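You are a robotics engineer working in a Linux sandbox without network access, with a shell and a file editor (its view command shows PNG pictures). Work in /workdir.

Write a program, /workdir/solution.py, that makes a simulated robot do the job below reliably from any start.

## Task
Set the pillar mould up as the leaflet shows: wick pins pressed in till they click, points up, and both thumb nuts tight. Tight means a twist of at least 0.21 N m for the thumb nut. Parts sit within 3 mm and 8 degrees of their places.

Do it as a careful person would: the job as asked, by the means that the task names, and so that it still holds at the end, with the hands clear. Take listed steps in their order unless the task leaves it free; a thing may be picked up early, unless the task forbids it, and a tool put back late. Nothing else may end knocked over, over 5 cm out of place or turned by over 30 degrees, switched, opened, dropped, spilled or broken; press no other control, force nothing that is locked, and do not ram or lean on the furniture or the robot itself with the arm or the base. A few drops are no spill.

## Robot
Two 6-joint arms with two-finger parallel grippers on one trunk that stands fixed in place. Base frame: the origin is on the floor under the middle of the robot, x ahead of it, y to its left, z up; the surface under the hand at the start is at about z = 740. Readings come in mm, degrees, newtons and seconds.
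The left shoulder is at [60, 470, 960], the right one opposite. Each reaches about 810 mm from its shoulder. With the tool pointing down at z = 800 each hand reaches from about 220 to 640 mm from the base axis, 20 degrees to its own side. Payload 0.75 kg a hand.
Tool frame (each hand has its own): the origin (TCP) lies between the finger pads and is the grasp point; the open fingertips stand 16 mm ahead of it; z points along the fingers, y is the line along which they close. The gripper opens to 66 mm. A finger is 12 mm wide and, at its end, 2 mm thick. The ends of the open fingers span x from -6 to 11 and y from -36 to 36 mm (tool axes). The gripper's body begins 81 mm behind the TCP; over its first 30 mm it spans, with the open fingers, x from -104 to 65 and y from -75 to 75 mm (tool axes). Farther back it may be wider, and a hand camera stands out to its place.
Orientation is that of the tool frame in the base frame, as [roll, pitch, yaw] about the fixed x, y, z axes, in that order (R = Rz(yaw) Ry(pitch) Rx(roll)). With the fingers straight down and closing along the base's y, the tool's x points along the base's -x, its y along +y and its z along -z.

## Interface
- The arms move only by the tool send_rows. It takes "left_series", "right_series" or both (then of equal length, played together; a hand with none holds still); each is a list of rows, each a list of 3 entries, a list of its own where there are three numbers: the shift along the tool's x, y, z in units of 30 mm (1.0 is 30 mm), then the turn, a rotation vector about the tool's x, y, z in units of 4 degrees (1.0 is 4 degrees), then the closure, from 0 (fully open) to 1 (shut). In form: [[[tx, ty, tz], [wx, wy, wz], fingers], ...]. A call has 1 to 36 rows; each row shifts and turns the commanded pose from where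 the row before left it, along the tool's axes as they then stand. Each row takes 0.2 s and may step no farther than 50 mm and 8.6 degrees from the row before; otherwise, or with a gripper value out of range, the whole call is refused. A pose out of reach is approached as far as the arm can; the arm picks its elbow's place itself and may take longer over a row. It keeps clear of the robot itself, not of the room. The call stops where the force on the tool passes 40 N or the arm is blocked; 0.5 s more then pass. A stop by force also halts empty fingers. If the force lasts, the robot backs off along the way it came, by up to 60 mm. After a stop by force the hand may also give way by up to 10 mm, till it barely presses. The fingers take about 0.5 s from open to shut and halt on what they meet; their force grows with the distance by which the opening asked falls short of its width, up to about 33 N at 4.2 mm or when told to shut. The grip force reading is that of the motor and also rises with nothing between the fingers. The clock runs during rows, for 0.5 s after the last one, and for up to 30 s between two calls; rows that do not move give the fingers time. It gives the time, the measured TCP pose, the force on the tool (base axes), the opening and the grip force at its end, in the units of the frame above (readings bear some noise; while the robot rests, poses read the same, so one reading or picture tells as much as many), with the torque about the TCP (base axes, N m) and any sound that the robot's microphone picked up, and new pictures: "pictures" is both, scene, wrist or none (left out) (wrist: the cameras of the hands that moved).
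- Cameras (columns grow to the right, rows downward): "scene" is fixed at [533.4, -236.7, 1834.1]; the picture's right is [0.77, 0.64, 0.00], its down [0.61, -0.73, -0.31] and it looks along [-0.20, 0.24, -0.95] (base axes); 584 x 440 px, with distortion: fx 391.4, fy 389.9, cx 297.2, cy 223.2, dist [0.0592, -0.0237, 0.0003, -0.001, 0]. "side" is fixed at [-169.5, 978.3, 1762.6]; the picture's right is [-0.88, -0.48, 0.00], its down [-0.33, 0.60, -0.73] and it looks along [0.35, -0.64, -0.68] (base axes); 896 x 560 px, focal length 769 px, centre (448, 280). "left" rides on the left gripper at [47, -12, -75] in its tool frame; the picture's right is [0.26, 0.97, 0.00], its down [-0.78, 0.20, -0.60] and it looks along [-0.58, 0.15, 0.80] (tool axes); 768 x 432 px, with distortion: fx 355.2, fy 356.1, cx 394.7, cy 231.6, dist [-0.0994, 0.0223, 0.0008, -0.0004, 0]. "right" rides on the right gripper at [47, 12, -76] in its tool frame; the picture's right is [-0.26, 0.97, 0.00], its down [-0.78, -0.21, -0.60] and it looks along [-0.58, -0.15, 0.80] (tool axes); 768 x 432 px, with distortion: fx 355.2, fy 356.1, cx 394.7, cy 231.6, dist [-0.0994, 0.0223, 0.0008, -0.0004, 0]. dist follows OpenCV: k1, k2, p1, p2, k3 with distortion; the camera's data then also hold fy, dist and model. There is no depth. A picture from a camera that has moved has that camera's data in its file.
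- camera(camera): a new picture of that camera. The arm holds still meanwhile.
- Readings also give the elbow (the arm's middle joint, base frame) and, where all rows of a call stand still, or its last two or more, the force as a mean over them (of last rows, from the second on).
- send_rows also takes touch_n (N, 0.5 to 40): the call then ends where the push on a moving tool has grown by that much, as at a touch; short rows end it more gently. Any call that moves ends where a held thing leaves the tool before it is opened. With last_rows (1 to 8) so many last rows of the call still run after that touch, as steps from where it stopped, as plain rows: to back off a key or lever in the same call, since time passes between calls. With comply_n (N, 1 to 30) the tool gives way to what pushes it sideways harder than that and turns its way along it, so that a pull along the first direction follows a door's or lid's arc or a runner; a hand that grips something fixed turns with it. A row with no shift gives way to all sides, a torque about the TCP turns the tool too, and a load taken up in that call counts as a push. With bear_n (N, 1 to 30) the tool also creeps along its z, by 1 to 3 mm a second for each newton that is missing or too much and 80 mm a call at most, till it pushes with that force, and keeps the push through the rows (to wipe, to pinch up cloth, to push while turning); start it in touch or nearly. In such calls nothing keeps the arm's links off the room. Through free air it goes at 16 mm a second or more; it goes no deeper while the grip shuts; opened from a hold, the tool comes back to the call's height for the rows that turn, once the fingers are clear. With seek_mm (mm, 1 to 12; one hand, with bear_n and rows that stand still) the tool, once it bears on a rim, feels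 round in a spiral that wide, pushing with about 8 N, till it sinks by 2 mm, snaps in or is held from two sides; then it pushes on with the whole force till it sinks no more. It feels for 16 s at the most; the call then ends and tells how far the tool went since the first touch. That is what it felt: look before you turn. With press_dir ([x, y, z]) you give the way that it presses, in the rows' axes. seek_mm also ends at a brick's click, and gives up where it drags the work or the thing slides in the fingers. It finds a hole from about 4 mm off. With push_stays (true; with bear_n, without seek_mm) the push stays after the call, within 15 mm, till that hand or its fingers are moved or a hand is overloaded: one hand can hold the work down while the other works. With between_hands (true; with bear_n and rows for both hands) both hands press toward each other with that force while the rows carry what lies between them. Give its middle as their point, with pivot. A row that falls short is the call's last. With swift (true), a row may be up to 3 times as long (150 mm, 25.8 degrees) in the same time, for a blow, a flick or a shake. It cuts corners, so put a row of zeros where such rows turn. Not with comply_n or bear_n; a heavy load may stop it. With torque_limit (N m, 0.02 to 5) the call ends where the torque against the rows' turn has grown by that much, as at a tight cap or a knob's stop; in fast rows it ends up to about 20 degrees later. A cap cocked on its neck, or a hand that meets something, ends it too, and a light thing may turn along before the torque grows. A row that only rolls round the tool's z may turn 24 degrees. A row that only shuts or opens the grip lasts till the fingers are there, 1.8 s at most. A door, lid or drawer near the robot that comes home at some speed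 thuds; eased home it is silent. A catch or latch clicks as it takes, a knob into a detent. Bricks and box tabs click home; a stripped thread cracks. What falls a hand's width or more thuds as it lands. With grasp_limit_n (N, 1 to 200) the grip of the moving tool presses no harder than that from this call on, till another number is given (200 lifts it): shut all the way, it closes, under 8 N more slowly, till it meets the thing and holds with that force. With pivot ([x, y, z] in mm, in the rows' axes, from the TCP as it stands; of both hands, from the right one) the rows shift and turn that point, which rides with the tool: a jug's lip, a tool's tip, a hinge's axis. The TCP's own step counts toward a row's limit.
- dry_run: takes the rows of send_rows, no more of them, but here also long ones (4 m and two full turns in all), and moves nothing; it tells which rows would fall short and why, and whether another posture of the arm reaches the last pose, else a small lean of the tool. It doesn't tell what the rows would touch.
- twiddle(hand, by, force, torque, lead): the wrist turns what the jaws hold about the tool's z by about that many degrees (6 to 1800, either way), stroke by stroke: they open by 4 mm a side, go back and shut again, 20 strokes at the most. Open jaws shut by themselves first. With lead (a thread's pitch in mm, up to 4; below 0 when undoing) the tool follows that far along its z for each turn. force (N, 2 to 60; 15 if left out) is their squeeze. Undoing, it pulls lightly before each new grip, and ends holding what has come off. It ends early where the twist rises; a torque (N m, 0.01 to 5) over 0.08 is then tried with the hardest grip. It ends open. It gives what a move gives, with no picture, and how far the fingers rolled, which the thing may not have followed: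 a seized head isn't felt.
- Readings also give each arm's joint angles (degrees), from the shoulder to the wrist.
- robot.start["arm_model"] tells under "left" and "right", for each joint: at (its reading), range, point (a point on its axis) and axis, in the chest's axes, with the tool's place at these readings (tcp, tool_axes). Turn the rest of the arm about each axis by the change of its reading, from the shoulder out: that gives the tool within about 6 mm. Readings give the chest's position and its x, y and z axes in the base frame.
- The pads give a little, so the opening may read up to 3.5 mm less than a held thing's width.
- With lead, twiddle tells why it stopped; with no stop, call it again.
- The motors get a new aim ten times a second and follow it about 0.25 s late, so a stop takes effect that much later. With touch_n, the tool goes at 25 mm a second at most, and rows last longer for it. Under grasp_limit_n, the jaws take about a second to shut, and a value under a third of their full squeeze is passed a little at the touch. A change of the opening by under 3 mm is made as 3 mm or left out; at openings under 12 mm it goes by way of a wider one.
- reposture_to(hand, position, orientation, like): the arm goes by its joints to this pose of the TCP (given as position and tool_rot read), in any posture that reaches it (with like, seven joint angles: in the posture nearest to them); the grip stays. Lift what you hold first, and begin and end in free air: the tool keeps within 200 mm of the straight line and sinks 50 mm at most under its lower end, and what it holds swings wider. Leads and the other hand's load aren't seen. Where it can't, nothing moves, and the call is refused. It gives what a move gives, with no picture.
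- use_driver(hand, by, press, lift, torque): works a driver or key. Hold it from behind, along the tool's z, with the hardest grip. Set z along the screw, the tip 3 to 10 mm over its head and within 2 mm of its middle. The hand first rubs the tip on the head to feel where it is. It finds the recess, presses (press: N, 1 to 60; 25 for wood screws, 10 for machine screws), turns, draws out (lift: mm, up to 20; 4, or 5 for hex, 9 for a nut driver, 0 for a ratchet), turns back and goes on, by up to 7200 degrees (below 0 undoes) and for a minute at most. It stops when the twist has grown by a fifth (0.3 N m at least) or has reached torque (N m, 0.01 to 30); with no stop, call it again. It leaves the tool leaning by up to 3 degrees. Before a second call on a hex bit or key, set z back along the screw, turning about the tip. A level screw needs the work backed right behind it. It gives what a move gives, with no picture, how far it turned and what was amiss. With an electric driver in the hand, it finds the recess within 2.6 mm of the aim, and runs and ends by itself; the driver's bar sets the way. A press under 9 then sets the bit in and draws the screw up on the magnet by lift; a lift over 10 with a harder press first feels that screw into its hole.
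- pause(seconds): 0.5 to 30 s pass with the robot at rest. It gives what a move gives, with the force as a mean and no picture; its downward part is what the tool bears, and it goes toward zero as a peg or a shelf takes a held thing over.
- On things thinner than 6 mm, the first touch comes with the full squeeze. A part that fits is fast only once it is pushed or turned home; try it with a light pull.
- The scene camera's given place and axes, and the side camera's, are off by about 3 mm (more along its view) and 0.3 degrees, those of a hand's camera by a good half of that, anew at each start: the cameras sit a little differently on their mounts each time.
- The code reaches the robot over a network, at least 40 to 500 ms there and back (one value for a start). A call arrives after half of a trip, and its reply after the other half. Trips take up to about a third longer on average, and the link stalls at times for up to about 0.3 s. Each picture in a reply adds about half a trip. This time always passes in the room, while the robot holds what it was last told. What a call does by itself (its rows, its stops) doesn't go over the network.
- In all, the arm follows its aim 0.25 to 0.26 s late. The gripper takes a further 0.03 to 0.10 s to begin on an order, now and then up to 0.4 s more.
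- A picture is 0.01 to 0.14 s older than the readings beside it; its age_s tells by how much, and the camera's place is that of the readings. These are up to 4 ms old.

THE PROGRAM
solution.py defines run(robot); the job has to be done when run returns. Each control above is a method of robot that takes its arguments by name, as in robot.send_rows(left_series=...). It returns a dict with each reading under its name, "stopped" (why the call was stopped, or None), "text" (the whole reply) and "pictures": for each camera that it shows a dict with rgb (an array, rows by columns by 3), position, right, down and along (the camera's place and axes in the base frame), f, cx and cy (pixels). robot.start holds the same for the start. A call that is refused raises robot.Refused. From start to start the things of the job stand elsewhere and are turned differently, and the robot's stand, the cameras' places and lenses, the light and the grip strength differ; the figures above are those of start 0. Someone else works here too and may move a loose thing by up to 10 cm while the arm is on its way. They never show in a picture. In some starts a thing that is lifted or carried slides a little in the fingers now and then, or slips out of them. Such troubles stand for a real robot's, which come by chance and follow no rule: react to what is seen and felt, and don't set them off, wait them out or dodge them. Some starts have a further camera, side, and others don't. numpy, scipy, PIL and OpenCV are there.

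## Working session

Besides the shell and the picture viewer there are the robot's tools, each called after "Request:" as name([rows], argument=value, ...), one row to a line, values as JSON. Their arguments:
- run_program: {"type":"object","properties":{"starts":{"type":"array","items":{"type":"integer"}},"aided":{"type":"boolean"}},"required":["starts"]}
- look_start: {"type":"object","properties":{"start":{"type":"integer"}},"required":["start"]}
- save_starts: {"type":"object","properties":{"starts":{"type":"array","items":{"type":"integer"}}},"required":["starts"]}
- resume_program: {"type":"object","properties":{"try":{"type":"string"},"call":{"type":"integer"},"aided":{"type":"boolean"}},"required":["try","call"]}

Start 0 reads:
t: 0.0
left_position: [317.4, 273.7, 1086.6]
left_tool_rot: [179.7, -0.4, 179.8]
left_wrist_force: [-0.7, -0.4, -0.4]
left_wrist_torque: [0.0, 0.03, 0.01]
left_gripper_width: 66.0
left_finger_force: 0.0
left_joint angles: [37.4, -6.3, 0.0, 92.2, 0.0, 94.7, 37.1]
left_elbow: [80.9, 454.1, 1265.0]
right_position: [351.5, -39.8, 960.4]
right_tool_rot: [-179.3, -0.3, -179.9]
right_wrist_force: [-0.7, -1.3, -1.1]
right_wrist_torque: [0.0, 0.03, 0.01]
right_gripper_width: 66.0
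right_finger_force: 0.1
right_joint angles: [55.9, 35.5, 0.0, 56.3, -0.1, 89.0, 55.8]
right_elbow: [185.1, -285.9, 1169.8]
chest position: [-0.1, -0.1, 960.1]
chest axes: [[1.0, 0.0, 0.0], [0.0, 1.0, 0.0], [0.0, 0.0, 1.0]]
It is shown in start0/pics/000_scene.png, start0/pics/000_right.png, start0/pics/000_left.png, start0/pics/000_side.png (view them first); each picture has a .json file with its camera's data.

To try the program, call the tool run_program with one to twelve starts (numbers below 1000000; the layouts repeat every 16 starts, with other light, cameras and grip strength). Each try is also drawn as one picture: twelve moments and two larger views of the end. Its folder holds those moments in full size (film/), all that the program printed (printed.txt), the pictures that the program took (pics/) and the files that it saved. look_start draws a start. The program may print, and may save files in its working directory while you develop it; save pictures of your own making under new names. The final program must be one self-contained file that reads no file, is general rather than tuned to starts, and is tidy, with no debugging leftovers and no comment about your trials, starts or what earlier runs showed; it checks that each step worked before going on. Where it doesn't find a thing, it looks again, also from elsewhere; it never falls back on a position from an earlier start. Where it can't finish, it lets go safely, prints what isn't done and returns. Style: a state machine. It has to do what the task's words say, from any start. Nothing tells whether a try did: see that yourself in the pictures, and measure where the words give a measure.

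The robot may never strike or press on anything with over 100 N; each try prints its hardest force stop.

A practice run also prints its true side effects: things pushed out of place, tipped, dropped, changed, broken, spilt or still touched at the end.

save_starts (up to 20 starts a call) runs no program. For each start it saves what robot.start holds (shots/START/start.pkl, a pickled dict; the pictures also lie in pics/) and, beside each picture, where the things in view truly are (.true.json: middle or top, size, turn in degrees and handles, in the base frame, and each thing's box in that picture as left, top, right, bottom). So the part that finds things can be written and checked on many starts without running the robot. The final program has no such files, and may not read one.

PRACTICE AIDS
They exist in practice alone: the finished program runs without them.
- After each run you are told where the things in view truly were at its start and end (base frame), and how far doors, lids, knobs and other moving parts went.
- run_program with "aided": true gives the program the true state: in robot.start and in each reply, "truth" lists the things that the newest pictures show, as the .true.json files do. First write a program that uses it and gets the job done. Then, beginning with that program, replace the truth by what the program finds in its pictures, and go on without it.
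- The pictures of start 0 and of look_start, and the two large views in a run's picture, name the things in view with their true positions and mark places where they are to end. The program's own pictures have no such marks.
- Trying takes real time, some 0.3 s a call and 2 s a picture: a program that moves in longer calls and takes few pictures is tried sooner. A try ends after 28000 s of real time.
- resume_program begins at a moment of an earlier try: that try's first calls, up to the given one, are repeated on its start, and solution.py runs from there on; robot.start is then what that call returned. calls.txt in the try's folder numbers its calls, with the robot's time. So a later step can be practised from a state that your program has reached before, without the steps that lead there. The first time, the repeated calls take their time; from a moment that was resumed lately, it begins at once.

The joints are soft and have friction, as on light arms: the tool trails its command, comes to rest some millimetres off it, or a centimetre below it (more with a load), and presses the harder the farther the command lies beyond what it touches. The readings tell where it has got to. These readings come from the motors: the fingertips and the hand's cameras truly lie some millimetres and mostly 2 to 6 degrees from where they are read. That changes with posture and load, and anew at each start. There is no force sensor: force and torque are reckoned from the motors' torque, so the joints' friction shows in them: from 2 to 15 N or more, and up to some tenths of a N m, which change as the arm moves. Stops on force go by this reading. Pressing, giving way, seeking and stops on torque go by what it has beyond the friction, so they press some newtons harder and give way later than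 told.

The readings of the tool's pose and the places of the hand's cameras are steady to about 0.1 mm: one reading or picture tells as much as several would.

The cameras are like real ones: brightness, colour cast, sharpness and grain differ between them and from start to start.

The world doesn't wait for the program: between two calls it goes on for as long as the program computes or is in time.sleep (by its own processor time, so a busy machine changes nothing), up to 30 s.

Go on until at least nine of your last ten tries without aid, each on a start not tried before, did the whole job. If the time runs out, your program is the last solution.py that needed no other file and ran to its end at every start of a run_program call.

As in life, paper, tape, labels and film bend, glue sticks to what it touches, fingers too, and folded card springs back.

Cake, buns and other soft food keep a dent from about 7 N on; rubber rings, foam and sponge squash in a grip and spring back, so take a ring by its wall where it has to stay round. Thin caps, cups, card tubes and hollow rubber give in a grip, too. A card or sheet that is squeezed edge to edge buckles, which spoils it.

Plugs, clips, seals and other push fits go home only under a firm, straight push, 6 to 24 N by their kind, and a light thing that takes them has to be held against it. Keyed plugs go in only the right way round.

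```bash
cd /workdir; ls -laR . | head -50; for f in start0/pics/*.json; do echo $f; cat $f; echo; done; nproc; free -g; python3 -c "import cv2, scipy, numpy; print(cv2.__version__, scipy.__version__, numpy.__version__)"; python3 --version
```

```text
.:
total 16
drwxr-xr-x  4 agent agent 4096 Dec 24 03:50 .
drwxr-xr-x 22 root  root  4096 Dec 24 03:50 ..
drwxr-xr-x  2 agent agent 4096 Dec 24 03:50 pics
drwxr-xr-x  3 agent agent 4096 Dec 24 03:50 start0

./pics:
total 8
drwxr-xr-x 2 agent agent 4096 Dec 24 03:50 .
drwxr-xr-x 4 agent agent 4096 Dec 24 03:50 ..

./start0:
total 12
drwxr-xr-x 3 agent agent 4096 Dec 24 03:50 .
drwxr-xr-x 4 agent agent 4096 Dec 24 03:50 ..
drwxr-xr-x 2 agent agent 4096 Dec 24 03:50 pics

./start0/pics:
total 1908
drwxr-xr-x 2 agent agent   4096 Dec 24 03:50 .
drwxr-xr-x 3 agent agent   4096 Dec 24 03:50 ..
-rw-r--r-- 1 agent agent    273 Jan  1  1970 000_left.json
-rw-r--r-- 1 agent agent 508124 Jan  1  1970 000_left.png
-rw-r--r-- 1 agent agent    276 Jan  1  1970 000_right.json
-rw-r--r-- 1 agent agent 390038 Jan  1  1970 000_right.png
-rw-r--r-- 1 agent agent    274 Jan  1  1970 000_scene.json
-rw-r--r-- 1 agent agent 370285 Jan  1  1970 000_scene.png
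-rw-r--r-- 1 agent agent    197 Jan  1  1970 000_side.json
-rw-r--r-- 1 agent agent 648209 Jan  1  1970 000_side.png
start0/pics/000_left.json
{"position": [270.8, 260.8, 1163.3], "right": [-0.2512, 0.9679, 0.008], "down": [0.7804, 0.1977, 0.5932], "along": [0.5727, 0.1553, -0.8049], "f": 355.2, "cx": 394.7, "cy": 231.6, "fy": 356.1, "dist": [-0.0994, 0.0223, 0.0008, -0.0004, 0], "model": "radial", "age_s": 0.02}
start0/pics/000_right.json
{"position": [305.8, -27.0, 1036.3], "right": [0.2553, 0.9668, -0.0124], "down": [0.7794, -0.1982, 0.5944], "along": [0.5722, -0.1614, -0.804], "f": 355.2, "cx": 394.7, "cy": 231.6, "fy": 356.1, "dist": [-0.0994, 0.0223, 0.0008, -0.0004, 0], "model": "radial", "age_s": 0.034}
start0/pics/000_scene.json
{"position": [533.4, -236.7, 1834.1], "right": [0.7704, 0.6375, 0.0], "down": [0.6064, -0.7328, -0.3085], "along": [-0.1967, 0.2377, -0.9512], "f": 391.4, "cx": 297.2, "cy": 223.2, "fy": 389.9, "dist": [0.0592, -0.0237, 0.0003, -0.001, 0], "model": "radial", "age_s": 0.036}
start0/pics/000_side.json
{"position": [-169.5, 978.3, 1762.6], "right": [-0.875, -0.4842, 0.0], "down": [-0.3306, 0.5975, -0.7305], "along": [0.3537, -0.6392, -0.6829], "f": 769.3, "cx": 448.0, "cy": 280.0, "age_s": 0.027}
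2
               total        used        free      shared  buff/cache   available
Mem:               3           0           3           0           0           3
Swap:              0           0           0
4.12.0 1.16.1 2.3.5
Python 3.13.15
```

View /workdir/start0/pics/000_scene.png

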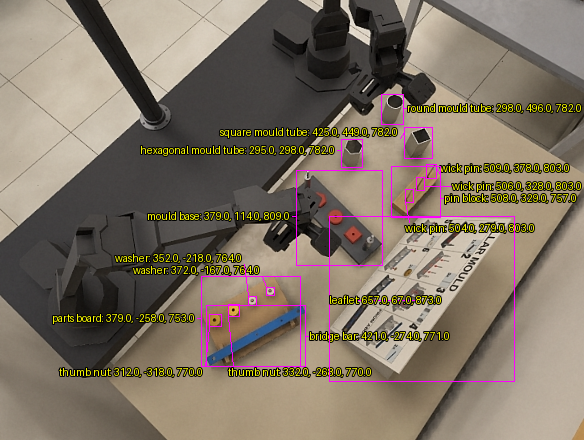

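View /workdir/start0/pics/000_right.png

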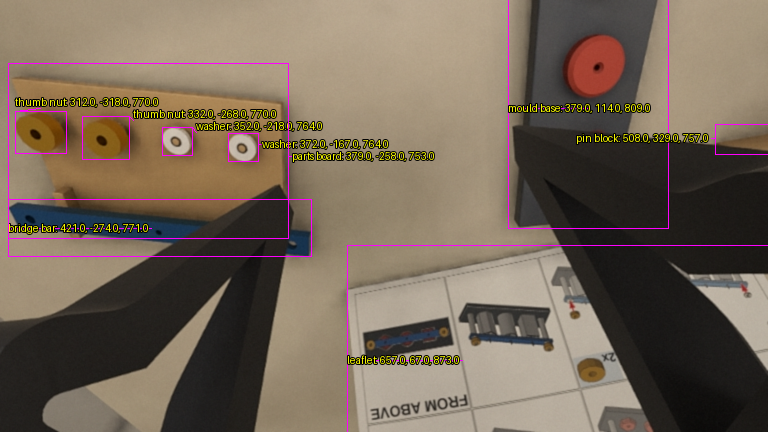

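View /workdir/start0/pics/000_left.png

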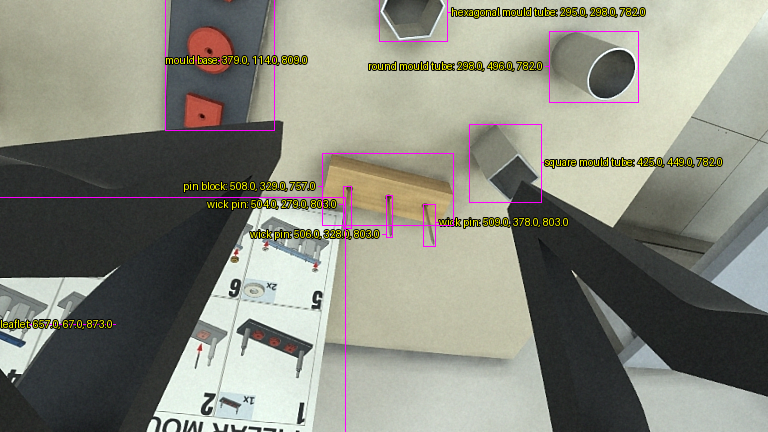

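View /workdir/start0/pics/000_side.png

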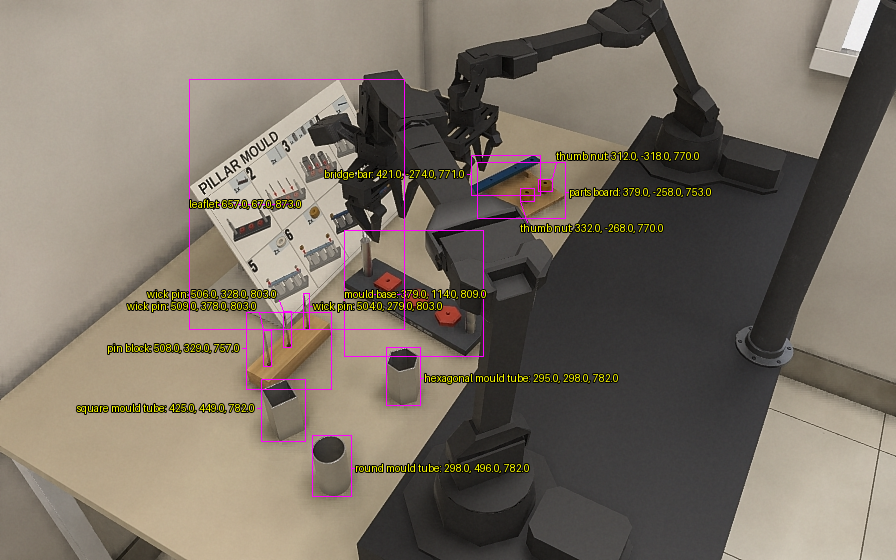

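Request:
save_starts(starts=[0,1,2,3,4,5,6,7,8,9,10,11,12,13,14,15])

```text
shots/0: start.pkl, pics/000_scene.true.json, pics/000_right.true.json, pics/000_left.true.json, pics/000_side.true.json
shots/1: start.pkl, pics/000_scene.true.json, pics/000_right.true.json, pics/000_left.true.json, pics/000_side.true.json
shots/2: start.pkl, pics/000_scene.true.json, pics/000_right.true.json, pics/000_left.true.json, pics/000_side.true.json
shots/3: start.pkl, pics/000_scene.true.json, pics/000_right.true.json, pics/000_left.true.json, pics/000_side.true.json
shots/4: start.pkl, pics/000_scene.true.json, pics/000_right.true.json, pics/000_left.true.json, pics/000_side.true.json
shots/5: start.pkl, pics/000_scene.true.json, pics/000_right.true.json, pics/000_left.true.json, pics/000_side.true.json
shots/6: start.pkl, pics/000_scene.true.json, pics/000_right.true.json, pics/000_left.true.json, pics/000_side.true.json
shots/7: start.pkl, pics/000_scene.true.json, pics/000_right.true.json, pics/000_left.true.json, pics/000_side.true.json
shots/8: start.pkl, pics/000_scene.true.json, pics/000_right.true.json, pics/000_left.true.json, pics/000_side.true.json
shots/9: start.pkl, pics/000_scene.true.json, pics/000_right.true.json, pics/000_left.true.json, pics/000_side.true.json
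shots/10: start.pkl, pics/000_scene.true.json, pics/000_right.true.json, pics/000_left.true.json, pics/000_side.true.json
shots/11: start.pkl, pics/000_scene.true.json, pics/000_right.true.json, pics/000_left.true.json, pics/000_side.true.json
shots/12: start.pkl, pics/000_scene.true.json, pics/000_right.true.json, pics/000_left.true.json, pics/000_side.true.json
shots/13: start.pkl, pics/000_scene.true.json, pics/000_right.true.json, pics/000_left.true.json, pics/000_side.true.json
shots/14: start.pkl, pics/000_scene.true.json, pics/000_right.true.json, pics/000_left.true.json, pics/000_side.true.json
shots/15: start.pkl, pics/000_scene.true.json, pics/000_right.true.json, pics/000_left.true.json, pics/000_side.true.json
```

Request:
look_start(start=1)

```text
t: 0.0
left_position: [271.0, 104.6, 1069.8]
left_tool_rot: [179.4, -0.3, 180.0]
left_wrist_force: [0.1, -0.3, 1.0]
left_wrist_torque: [0.02, 0.03, 0.0]
left_gripper_width: 66.0
left_finger_force: 0.1
left_joint angles: [60.0, 13.0, 0.0, 71.1, 0.0, 96.6, 59.9]
left_elbow: [123.0, 360.9, 1238.9]
right_position: [408.6, -224.8, 998.4]
right_tool_rot: [-179.7, -0.5, -179.9]
right_wrist_force: [0.9, 0.5, 0.2]
right_wrist_torque: [-0.01, 0.0, 0.0]
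right_gripper_width: 66.0
right_finger_force: 0.1
right_joint angles: [35.1, 14.1, 0.0, 83.2, 0.0, 83.3, 35.0]
right_elbow: [166.8, -394.9, 1236.0]
chest position: [-0.2, -0.0, 960.0]
chest axes: [[1.0, -0.0002, 0.0], [0.0002, 1.0, 0.0], [0.0, 0.0, 1.0]]
pictures: runs/002_start1/pics/000_scene.png, runs/002_start1/pics/000_right.png, runs/002_start1/pics/000_left.png, runs/002_start1/pics/000_side.png
```

```bash
cd /workdir; cat shots/0/pics/000_scene.true.json; echo; python3 -c "
import pickle
s=pickle.load(open('shots/0/start.pkl','rb'))
for k,v in s.items():
    if k=='pictures':
        for c,p in v.items():
            print(c,{kk:(vv.shape if hasattr(vv,'shape') and kk=='rgb' else vv) for kk,vv in p.items()})
    else: print(k,repr(v))
"; ls shots/0/pics runs/*
```

```text
{"time_s": 0.0, "things": [{"name": "mould base", "centre": [379.0, 114.0, 809.0], "size": [290.0, 90.0, 139.0], "yaw": 172.0, "tilt": 0, "foot_top_z": [740.0, 879.0], "box": [296, 170, 382, 265]}, {"name": "square mould tube", "centre": [425.0, 449.0, 782.0], "size": [43.0, 43.0, 85.0], "yaw": -119.0, "tilt": 0, "foot_top_z": [740.0, 825.0], "box": [404, 127, 432, 158]}, {"name": "round mould tube", "centre": [298.0, 496.0, 782.0], "size": [49.0, 49.0, 85.0], "yaw": -5.0, "tilt": 0, "foot_top_z": [740.0, 825.0], "box": [381, 94, 403, 124]}, {"name": "hexagonal mould tube", "centre": [295.0, 298.0, 782.0], "size": [47.0, 54.0, 85.0], "yaw": -42.0, "tilt": 0, "foot_top_z": [740.0, 825.0], "box": [341, 139, 362, 167]}, {"name": "bridge bar", "centre": [421.0, -274.0, 771.0], "size": [276.0, 22.0, 10.0], "yaw": -112.0, "tilt": 0, "foot_top_z": [766.0, 776.0], "box": [206, 305, 305, 366]}, {"name": "washer", "centre": [372.0, -167.0, 764.0], "size": [22.0, 22.0, 4.0], "yaw": -112.0, "tilt": 0, "foot_top_z":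 [762.0, 766.0], "box": [266, 287, 274, 295]}, {"name": "washer", "centre": [352.0, -218.0, 764.0], "size": [22.0, 22.0, 4.0], "yaw": -112.0, "tilt": 0, "foot_top_z": [762.0, 766.0], "box": [248, 296, 256, 305]}, {"name": "wick pin", "centre": [509.0, 378.0, 803.0], "size": [4.0, 4.0, 110.0], "yaw": -93.0, "tilt": 2, "foot_top_z": [748.0, 858.0], "box": [426, 164, 436, 178]}, {"name": "wick pin", "centre": [506.0, 328.0, 803.0], "size": [4.0, 4.0, 110.0], "yaw": -93.0, "tilt": 2, "foot_top_z": [748.0, 858.0], "box": [416, 177, 424, 190]}, {"name": "wick pin", "centre": [504.0, 279.0, 803.0], "size": [4.0, 4.0, 110.0], "yaw": -93.0, "tilt": 2, "foot_top_z": [748.0, 858.0], "box": [405, 189, 413, 202]}, {"name": "thumb nut", "centre": [332.0, -268.0, 770.0], "size": [30.0, 30.0, 16.0], "yaw": -112.0, "tilt": 0, "foot_top_z": [762.0, 778.0], "box": [228, 304, 239, 316]}, {"name": "thumb nut", "centre": [312.0, -318.0, 770.0], "size": [30.0, 30.0, 16.0], "yaw": -112.0, "tilt": 0, "foot_top_z": [762.0, 778.0], "box": [209, 314, 221, 326]}, {"name": "parts board", "centre": [379.0, -258.0, 753.0], "size": [220.0, 150.0, 27.0], "yaw": -112.0, "tilt": 0, "foot_top_z": [740.0, 767.0], "box": [201, 276, 300, 366]}, {"name": "leaflet", "centre": [657.0, 67.0, 873.0], "size": [420.0, 193.0, 265.0], "yaw": -91.0, "tilt": 0, "foot_top_z": [740.0, 1005.0], "box": [329, 216, 514, 381]}, {"name": "pin block", "centre": [508.0, 329.0, 757.0], "size": [160.0, 50.0, 34.0], "yaw": -93.0, "tilt": 0, "foot_top_z": [740.0, 774.0], "box": [391, 166, 440, 217]}]}
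stopped None
text 't: 0.0\nleft_position: [317.4, 273.7, 1086.6]\nleft_tool_rot: [179.7, -0.4, 179.8]\nleft_wrist_force: [-0.7, -0.4, -0.4]\nleft_wrist_torque: [0.0, 0.03, 0.01]\nleft_gripper_width: 66.0\nleft_finger_force: 0.0\nleft_joint angles: [37.4, -6.3, 0.0, 92.2, 0.0, 94.7, 37.1]\nleft_elbow: [80.9, 454.1, 1265.0]\nright_position: [351.5, -39.8, 960.4]\nright_tool_rot: [-179.3, -0.3, -179.9]\nright_wrist_force: [-0.7, -1.3, -1.1]\nright_wrist_torque: [0.0, 0.03, 0.01]\nright_gripper_width: 66.0\nright_finger_force: 0.1\nright_joint angles: [55.9, 35.5, 0.0, 56.3, -0.1, 89.0, 55.8]\nright_elbow: [185.1, -285.9, 1169.8]\nchest position: [-0.1, -0.1, 960.1]\nchest axes: [[1.0, 0.0, 0.0], [0.0, 1.0, 0.0], [0.0, 0.0, 1.0]]'
t 0.0
left_position [317.4, 273.7, 1086.6]
left_tool_rot [179.7, -0.4, 179.8]
left_wrist_force [-0.7, -0.4, -0.4]
left_wrist_torque [0.0, 0.03, 0.01]
left_gripper_width 66.0
left_finger_force 0.0
left_joint angles [37.4, -6.3, 0.0, 92.2, 0.0, 94.7, 37.1]
left_elbow [80.9, 454.1, 1265.0]
right_position [351.5, -39.8, 960.4]
right_tool_rot [-179.3, -0.3, -179.9]
right_wrist_force [-0.7, -1.3, -1.1]
right_wrist_torque [0.0, 0.03, 0.01]
right_gripper_width 66.0
right_finger_force 0.1
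right_joint angles [55.9, 35.5, 0.0, 56.3, -0.1, 89.0, 55.8]
right_elbow [185.1, -285.9, 1169.8]
chest position [-0.1, -0.1, 960.1]
chest axes [[1.0, 0.0, 0.0], [0.0, 1.0, 0.0], [0.0, 0.0, 1.0]]
scene {'position': array([ 533.4, -236.7, 1834.1]), 'right': array([0.7704, 0.6375, 0.    ]), 'down': array([ 0.6064, -0.7328, -0.3085]), 'along': array([-0.1967,  0.2377, -0.9512]), 'f': 391.4, 'cx': 297.2, 'cy': 223.2, 'fy': 389.9, 'dist': array([ 0.0592, -0.0237,  0.0003, -0.001 ,  0.    ]), 'model': 'radial', 'age_s': 0.036, 'rgb': (440, 584, 3)}
right {'position': array([ 305.8,  -27. , 1036.3]), 'right': array([ 0.2553,  0.9668, -0.0124]), 'down': array([ 0.7794, -0.1982,  0.5944]), 'along': array([ 0.5722, -0.1614, -0.804 ]), 'f': 355.2, 'cx': 394.7, 'cy': 231.6, 'fy': 356.1, 'dist': array([-0.0994,  0.0223,  0.0008, -0.0004,  0.    ]), 'model': 'radial', 'age_s': 0.034, 'rgb': (432, 768, 3)}
left {'position': array([ 270.8,  260.8, 1163.3]), 'right': array([-0.2512,  0.9679,  0.008 ]), 'down': array([0.7804, 0.1977, 0.5932]), 'along': array([ 0.5727,  0.1553, -0.8049]), 'f': 355.2, 'cx': 394.7, 'cy': 231.6, 'fy': 356.1, 'dist': array([-0.0994,  0.0223,  0.0008, -0.0004,  0.    ]), 'model': 'radial', 'age_s': 0.02, 'rgb': (432, 768, 3)}
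side {'position': array([-169.5,  978.3, 1762.6]), 'right': array([-0.875 , -0.4842,  0.    ]), 'down': array([-0.3306,  0.5975, -0.7305]), 'along': array([ 0.3537, -0.6392, -0.6829]), 'f': 769.3, 'cx': 448.0, 'cy': 280.0, 'age_s': 0.027, 'rgb': (560, 896, 3)}
arm_model {'left': {'at': [37.4, -6.31, 0.0, 92.17, -0.03, 94.67, 37.13], 'range': [[-175.0, 175.0], [-104.0, 70.0], [0.0, 0.0], [2.0, 178.0], [-175.0, 175.0], [-105.0, 126.0], [-175.0, 175.0]], 'point': [[60.0, 470.0, -48.0], [60.0, 470.0, 0.0], [60.0, 470.0, 0.0], [80.8, 454.1, 304.7], [239.3, 332.9, 319.2], [318.5, 272.3, 326.4], [317.8, 273.0, 221.6]], 'axis': [[0.0, 0.0, -1.0], [0.6074, 0.7944, 0.0], [0.0, 0.0, 0.0], [0.6074, 0.7944, 0.0], [-0.7923, 0.6058, -0.0722], [0.6074, 0.7944, 0.0005], [0.0071, -0.0061, 1.0]], 'slides': [False, False, False, False, False, False, False], 'tcp': [317.2, 273.5, 126.6], 'tool_axes': [[-1.0, 0.0039, 0.0063], [0.004, 1.0, 0.006], [-0.0063, 0.0061, -1.0]]}, 'right': {'at': [55.91, 35.5, 0.0, 56.32, -0.08, 88.95, 55.78], 'range': [[-175.0, 175.0], [-104.0, 70.0], [0.0, 0.0], [2.0, 178.0], [-175.0, 175.0], [-105.0, 126.0], [-175.0, 175.0]], 'point': [[60.0, -470.0, -48.1], [60.0, -470.0, 0.0], [60.0, -470.0, 0.0], [184.8, -285.6, 209.7], [296.8, -120.0, 203.3], [352.8, -37.2, 200.1], [352.2, -38.5, 95.4]], 'axis': [[0.0, 0.0, 1.0], [-0.8282, 0.5604, 0.0], [0.0, 0.0, 0.0], [-0.8282, 0.5604, 0.0], [0.5602, 0.8278, -0.0317], [-0.8282, 0.5604, -0.0014], [-0.0064, -0.0119, -0.9999]], 'slides': [False, False, False, False, False, False, False], 'tcp': [351.6, -39.6, 0.4], 'tool_axes': [[-1.0, -0.0015, 0.0056], [-0.0015, 0.9999, -0.0119], [-0.0056, -0.0119, -0.9999]]}}
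runs/002_start1:
pics

shots/0/pics:
000_left.json
000_left.png
000_left.true.json
000_right.json
000_right.png
000_right.true.json
000_scene.json
000_scene.png
000_scene.true.json
000_side.json
000_side.png
000_side.true.json
```

```bash
cd /workdir; mkdir -p tmp; python3 -c "
import pickle,cv2,numpy as np
ims=[]
for i in range(16):
    s=pickle.load(open(f'shots/{i}/start.pkl','rb'))
    p=s['pictures']
    print(i,list(p), p['scene']['rgb'].shape, p['scene']['position'],p['scene']['f'], p['left']['rgb'].shape,p['left']['f'], p['side']['rgb'].shape if 'side' in p else None,p['side']['position'] if 'side' in p else None)
    ims.append(cv2.resize(p['scene']['rgb'][:,:,::-1],(584,440)))
for k in range(2):
    a=ims[k*8:k*8+8]+[np.zeros_like(ims[0])]
    cv2.imwrite(f'tmp/scenes{k}.png',np.vstack([np.hstack(a[r*3:r*3+3]) for r in range(3)]))
"
```

```text
0 ['scene', 'right', 'left', 'side'] (440, 584, 3) [ 533.4 -236.7 1834.1] 391.4 (432, 768, 3) 355.2 (560, 896, 3) [-169.5  978.3 1762.6]
1 ['scene', 'right', 'left', 'side'] (440, 584, 3) [ 202.9 -213.5 1879.1] 498.4 (432, 768, 3) 355.2 (560, 896, 3) [-143.9  452.1 2007.1]
2 ['scene', 'right', 'left', 'side'] (440, 584, 3) [ 272.5  -38.6 1862.9] 528.7 (432, 768, 3) 355.2 (560, 896, 3) [ 366.5 -637.2 1624.5]
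3 ['scene', 'right', 'left', 'side'] (440, 584, 3) [ 741.2 -136.2 1793.1] 442.3 (432, 768, 3) 355.2 (560, 896, 3) [ 232.8  512.6 1677.5]
4 ['scene', 'right', 'left', 'side'] (440, 584, 3) [ 303.     7.1 1829.2] 501.9 (432, 768, 3) 355.2 (560, 896, 3) [ 441.4 -595.4 1565.5]
5 ['scene', 'right', 'left', 'side'] (440, 584, 3) [ 698.8  -15.5 1818.4] 444.9 (432, 768, 3) 355.2 (560, 896, 3) [-220.8  673.5 1797.2]
6 ['scene', 'right', 'left', 'side'] (440, 584, 3) [ 213.3 -474.4 1834.4] 488.1 (432, 768, 3) 355.2 (560, 896, 3) [-178.1  409.2 1978. ]
7 ['scene', 'right', 'left', 'side'] (440, 584, 3) [ -17.4  262.7 2145.5] 591.6 (432, 768, 3) 355.2 (560, 896, 3) [  54.  1246.5 1972.2]
8 ['scene', 'right', 'left', 'side'] (440, 584, 3) [ 147.9  -87.2 1824.3] 502.6 (432, 768, 3) 355.2 (560, 896, 3) [ 151.3  816.4 1423.3]
9 ['scene', 'right', 'left', 'side'] (440, 584, 3) [ -91.2  306.5 2164.1] 591.6 (432, 768, 3) 355.2 (560, 896, 3) [ 766.7 -393.5 1685.9]
10 ['scene', 'right', 'left', 'side'] (440, 584, 3) [  41.4 -112.7 2147.7] 591.6 (432, 768, 3) 355.2 (560, 896, 3) [ 171.   776.1 1889.7]
11 ['scene', 'right', 'left', 'side'] (440, 584, 3) [ 467.9  -52.7 1894.5] 443.9 (432, 768, 3) 355.2 (560, 896, 3) [-227.6  627.8 1327.7]
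12 ['scene', 'right', 'left', 'side'] (440, 584, 3) [ 295.7 -140.3 1910.9] 484.1 (432, 768, 3) 355.2 (560, 896, 3) [ 323.2 -757.2 1621.2]
13 ['scene', 'right', 'left', 'side'] (440, 584, 3) [ 684.9 -385.2 2167.7] 524.6 (432, 768, 3) 355.2 (560, 896, 3) [ 253.   940.1 1408.7]
14 ['scene', 'right', 'left', 'side'] (440, 584, 3) [ 445.2  164.4 1870. ] 460.4 (432, 768, 3) 355.2 (560, 896, 3) [   8.2 -513.9 1714.1]
15 ['scene', 'right', 'left', 'side'] (440, 584, 3) [ 626.5  528.1 2151.1] 591.6 (432, 768, 3) 355.2 (560, 896, 3) [-760.2  870.7 1908.1]
```

View /workdir/tmp/scenes0.png

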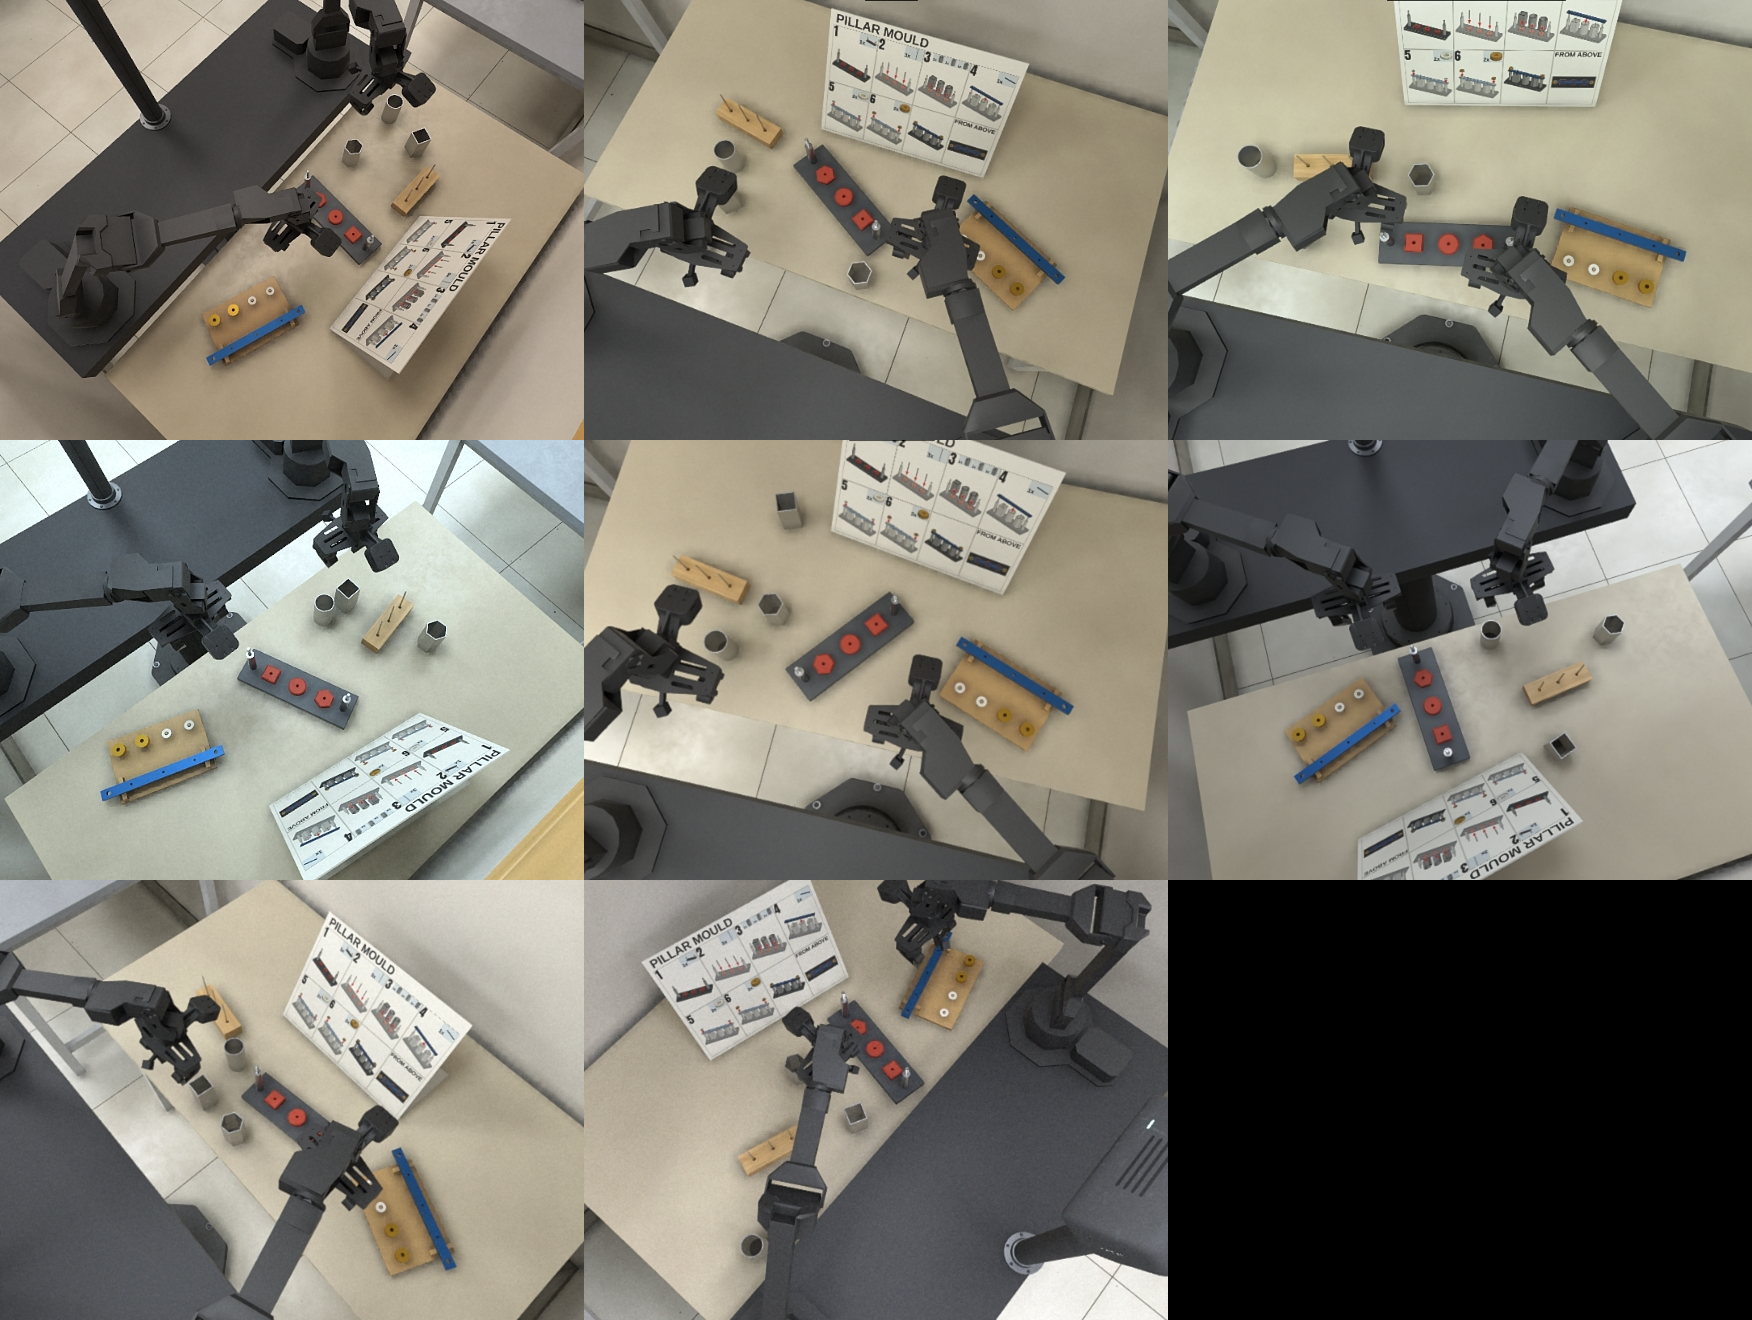

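View /workdir/tmp/scenes1.png

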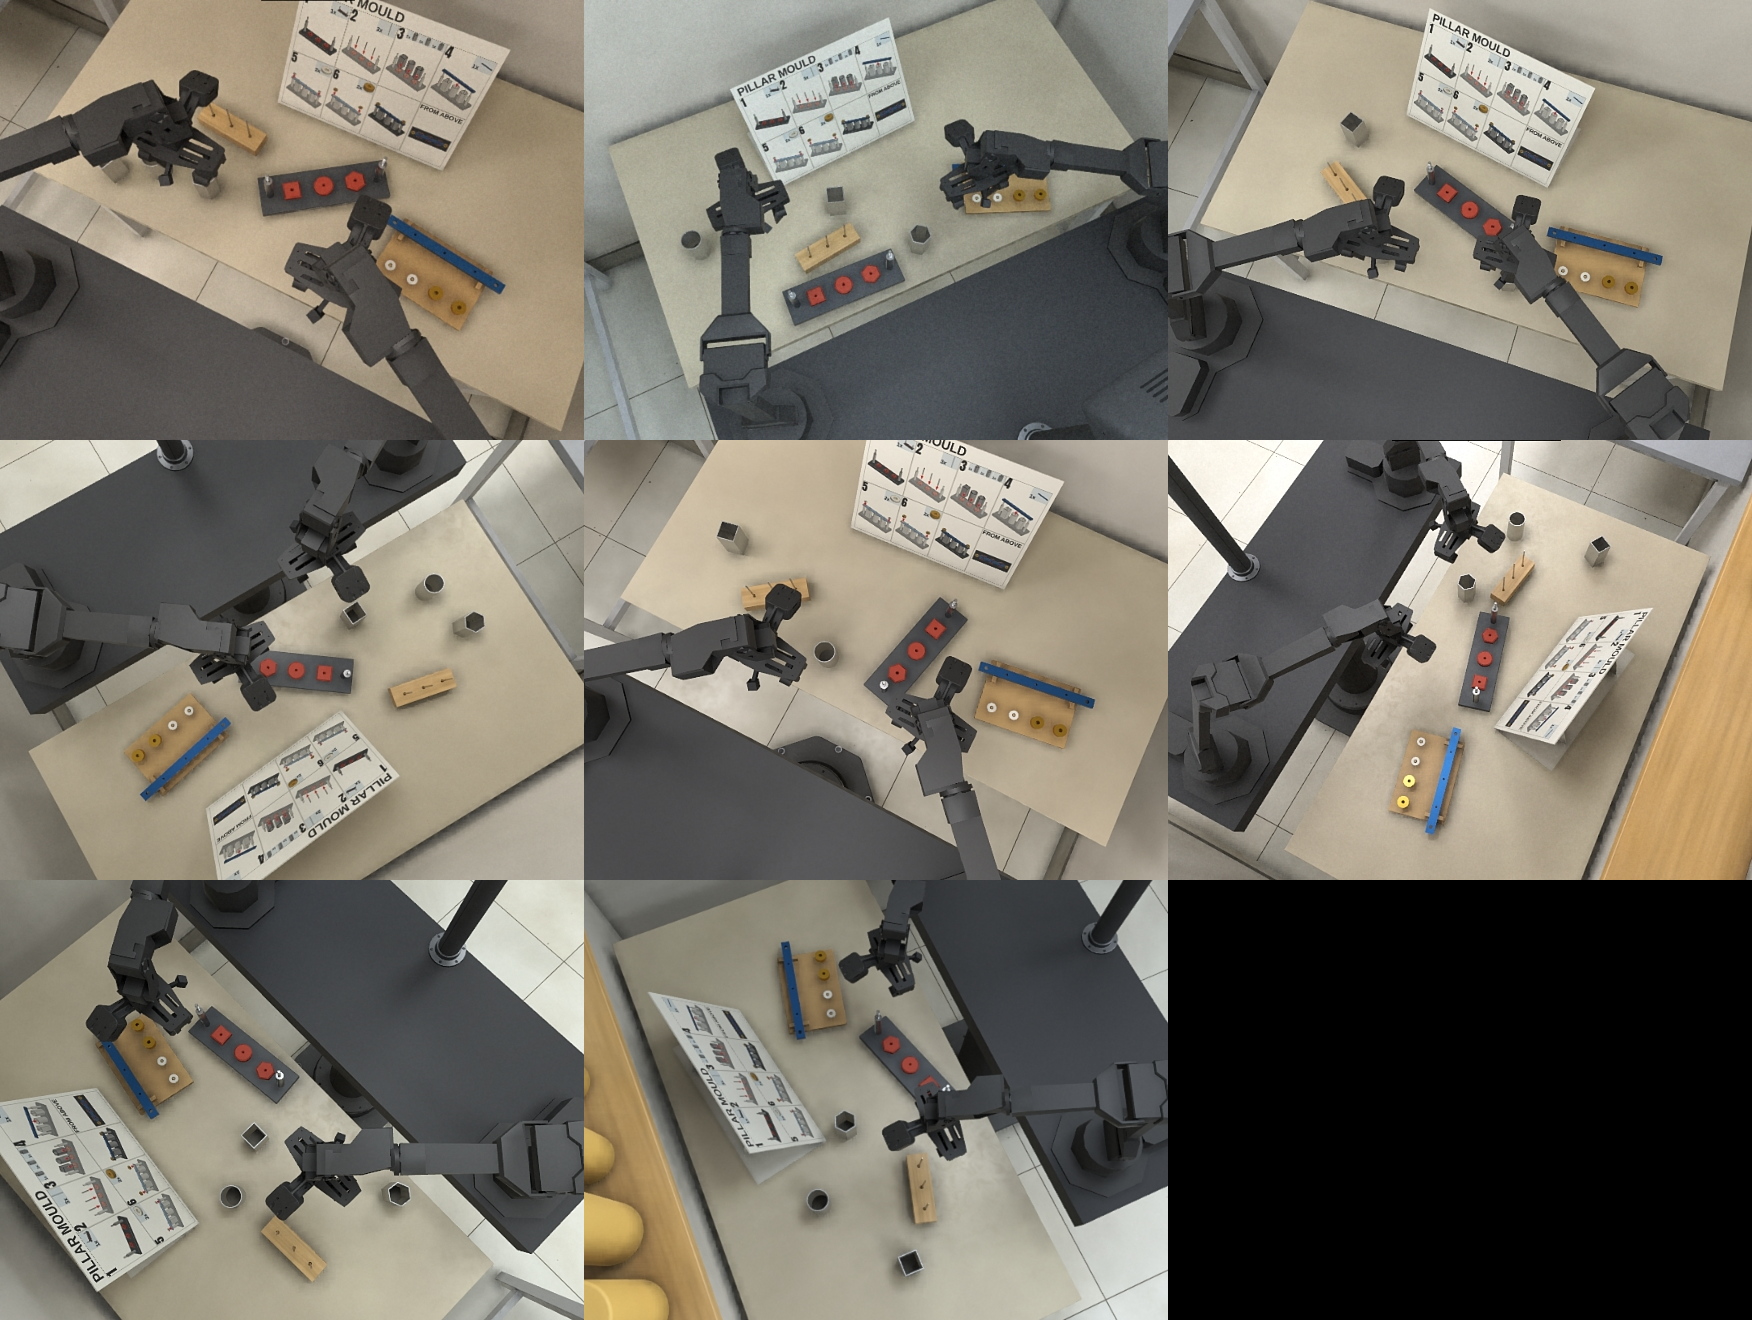

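```bash
cd /workdir; python3 -c "
import json
for i in range(16):
    T={}
    for c in ['scene','side','left','right']:
        for t in json.load(open(f'shots/{i}/pics/000_{c}.true.json'))['things']:
            T[(t['name'],tuple(t['centre']))]=t
    ab={'mould base':'B','square mould tube':'sq','round mould tube':'ro','hexagonal mould tube':'hx','bridge bar':'bar','parts board':'brd','leaflet':'lf','pin block':'pb'}
    print(i,len(T),' '.join(f\"{ab.get(t['name'],t['name'])}({t['centre'][0]:.0f},{t['centre'][1]:.0f},{t['yaw']:.0f})\" for t in sorted(T.values(),key=lambda t:t['name']) if t['name'] not in ('washer','wick pin','thumb nut')))
S={}
for i in range(16):
    for c in ['scene','side','left','right']:
        for t in json.load(open(f'shots/{i}/pics/000_{c}.true.json'))['things']:
            S.setdefault(t['name'],set()).add((tuple(t['size']),tuple(t['foot_top_z']),t['tilt']))
for k,v in S.items(): print(k,v)
"
```

```text
0 15 bar(421,-274,-112) hx(295,298,-42) lf(657,67,-91) B(379,114,172) brd(379,-258,-112) pb(508,329,-93) ro(298,496,-5) sq(425,449,-119)
1 14 bar(579,-401,-115) hx(370,-103,150) lf(794,-77,-87) B(536,4,60) brd(539,-382,-115) ro(527,290,134) sq(433,254,-42)
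2 14 bar(493,-321,-96) hx(514,101,15) B(396,19,-79) brd(448,-316,-96) pb(503,295,-77) ro(474,443,93) sq(350,318,143)
3 14 bar(469,-293,-109) hx(621,403,159) B(503,67,24) brd(426,-279,-109) pb(520,356,-78) ro(394,245,160) sq(401,316,-86)
4 14 bar(544,-231,-110) hx(567,301,-104) B(534,126,141) brd(502,-216,-110) pb(608,462,-99) ro(465,388,-55) sq(798,329,111)
5 14 bar(528,-245,-71) hx(458,430,111) B(504,-36,-178) brd(486,-260,-71) pb(542,268,-85) ro(382,150,-36) sq(687,214,17)
6 14 bar(587,-468,-113) hx(392,-58,67) B(527,-127,-83) brd(546,-451,-113) pb(579,243,-99) ro(521,96,-42) sq(397,65,-94)
7 15 bar(396,-424,-75) hx(467,-5,-89) lf(702,-116,-105) B(363,-176,-12) brd(352,-436,-75) pb(377,177,-109) ro(248,365,-74) sq(275,-4,62)
8 14 bar(504,-257,-98) hx(417,274,11) B(532,41,-55) brd(459,-251,-98) pb(567,293,-96) ro(408,392,-71) sq(361,484,159)
9 14 bar(415,-283,-113) hx(322,13,-37) B(300,229,-92) brd(374,-266,-113) pb(406,225,-82) ro(540,518,-49) sq(505,158,72)
10 14 bar(520,-312,-87) hx(371,-118,14) B(510,24,-111) brd(475,-314,-87) pb(465,329,-124) ro(342,195,-104) sq(621,367,70)
11 14 bar(450,-363,-78) hx(523,413,-117) lf(660,-171,-85) B(401,-17,-127) brd(406,-372,-78) ro(392,380,70) sq(355,177,-87)
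12 14 bar(591,-403,-82) hx(375,229,5) B(538,-116,166) brd(547,-409,-82) pb(510,257,-53) ro(428,70,8) sq(582,411,101)
13 14 bar(563,-268,-78) hx(371,250,71) B(512,83,104) brd(519,-277,-78) pb(476,347,-100) ro(412,504,151) sq(665,533,-32)
14 15 bar(552,-330,-99) hx(288,329,-97) lf(746,-153,-94) B(314,-169,97) brd(508,-323,-99) pb(541,255,-86) ro(563,76,-54) sq(434,11,-178)
15 15 bar(542,-216,-103) hx(560,175,160) lf(747,-9,-80) B(353,91,-74) brd(498,-206,-103) pb(457,380,-107) ro(686,318,-11) sq(554,524,88)
mould base {((290.0, 90.0, 139.0), (740.0, 879.0), 0)}
square mould tube {((43.0, 43.0, 85.0), (740.0, 825.0), 0)}
round mould tube {((49.0, 49.0, 85.0), (740.0, 825.0), 0)}
hexagonal mould tube {((47.0, 54.0, 85.0), (740.0, 825.0), 0)}
bridge bar {((276.0, 22.0, 10.0), (766.0, 776.0), 0)}
washer {((22.0, 22.0, 4.0), (762.0, 766.0), 0)}
wick pin {((4.0, 4.0, 110.0), (748.0, 858.0), 2)}
thumb nut {((30.0, 30.0, 16.0), (762.0, 778.0), 0)}
parts board {((220.0, 150.0, 27.0), (740.0, 767.0), 0)}
leaflet {((420.0, 193.0, 265.0), (740.0, 1005.0), 0)}
pin block {((160.0, 50.0, 34.0), (740.0, 774.0), 0)}
```

```bash
cd /workdir; python3 -c "
import json,cv2,numpy as np
best=[]
for i in range(16):
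    for c in ['scene','side','left','right']:
        for t in json.load(open(f'shots/{i}/pics/000_{c}.true.json'))['things']:
            if t['name']=='leaflet': print(i,c,t['box'],t['centre'],t['yaw'])
ims=[]
for i in range(16):
    ims.append(cv2.resize(cv2.imread(f'shots/{i}/pics/000_side.png'),(448,280)))
cv2.imwrite('tmp/sides.png',np.vstack([np.hstack(ims[r*4:r*4+4]) for r in range(4)]))
"
```

```text
0 scene [329, 216, 514, 381] [657.0, 67.0, 873.0] -91.0
0 side [189, 79, 404, 329] [657.0, 67.0, 873.0] -91.0
0 left [-18, 197, 345, 456] [657.0, 67.0, 873.0] -91.0
0 right [347, 245, 802, 481] [657.0, 67.0, 873.0] -91.0
1 scene [236, 8, 445, 178] [794.0, -77.0, 873.0] -87.0
1 side [251, 59, 477, 293] [794.0, -77.0, 873.0] -87.0
1 left [49, 265, 339, 481] [794.0, -77.0, 873.0] -87.0
1 right [405, 260, 768, 481] [794.0, -77.0, 873.0] -87.0
7 scene [56, -3, 265, 180] [702.0, -116.0, 873.0] -105.0
7 side [224, 126, 393, 327] [702.0, -116.0, 873.0] -105.0
7 left [-2, 238, 438, 481] [702.0, -116.0, 873.0] -105.0
7 right [433, 208, 784, 466] [702.0, -116.0, 873.0] -105.0
11 scene [205, 271, 401, 448] [660.0, -171.0, 873.0] -85.0
11 side [359, 117, 540, 333] [660.0, -171.0, 873.0] -85.0
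11 left [23, 204, 282, 444] [660.0, -171.0, 873.0] -85.0
11 right [250, 193, 657, 478] [660.0, -171.0, 873.0] -85.0
14 scene [-3, 208, 200, 413] [746.0, -153.0, 873.0] -94.0
14 side [576, 87, 886, 415] [746.0, -153.0, 873.0] -94.0
14 left [-3, 249, 256, 478] [746.0, -153.0, 873.0] -94.0
14 right [356, 226, 711, 481] [746.0, -153.0, 873.0] -94.0
15 scene [63, 112, 242, 306] [747.0, -9.0, 873.0] -80.0
15 side [344, 149, 507, 301] [747.0, -9.0, 873.0] -80.0
15 left [0, 232, 271, 479] [747.0, -9.0, 873.0] -80.0
15 right [324, 269, 693, 480] [747.0, -9.0, 873.0] -80.0
```

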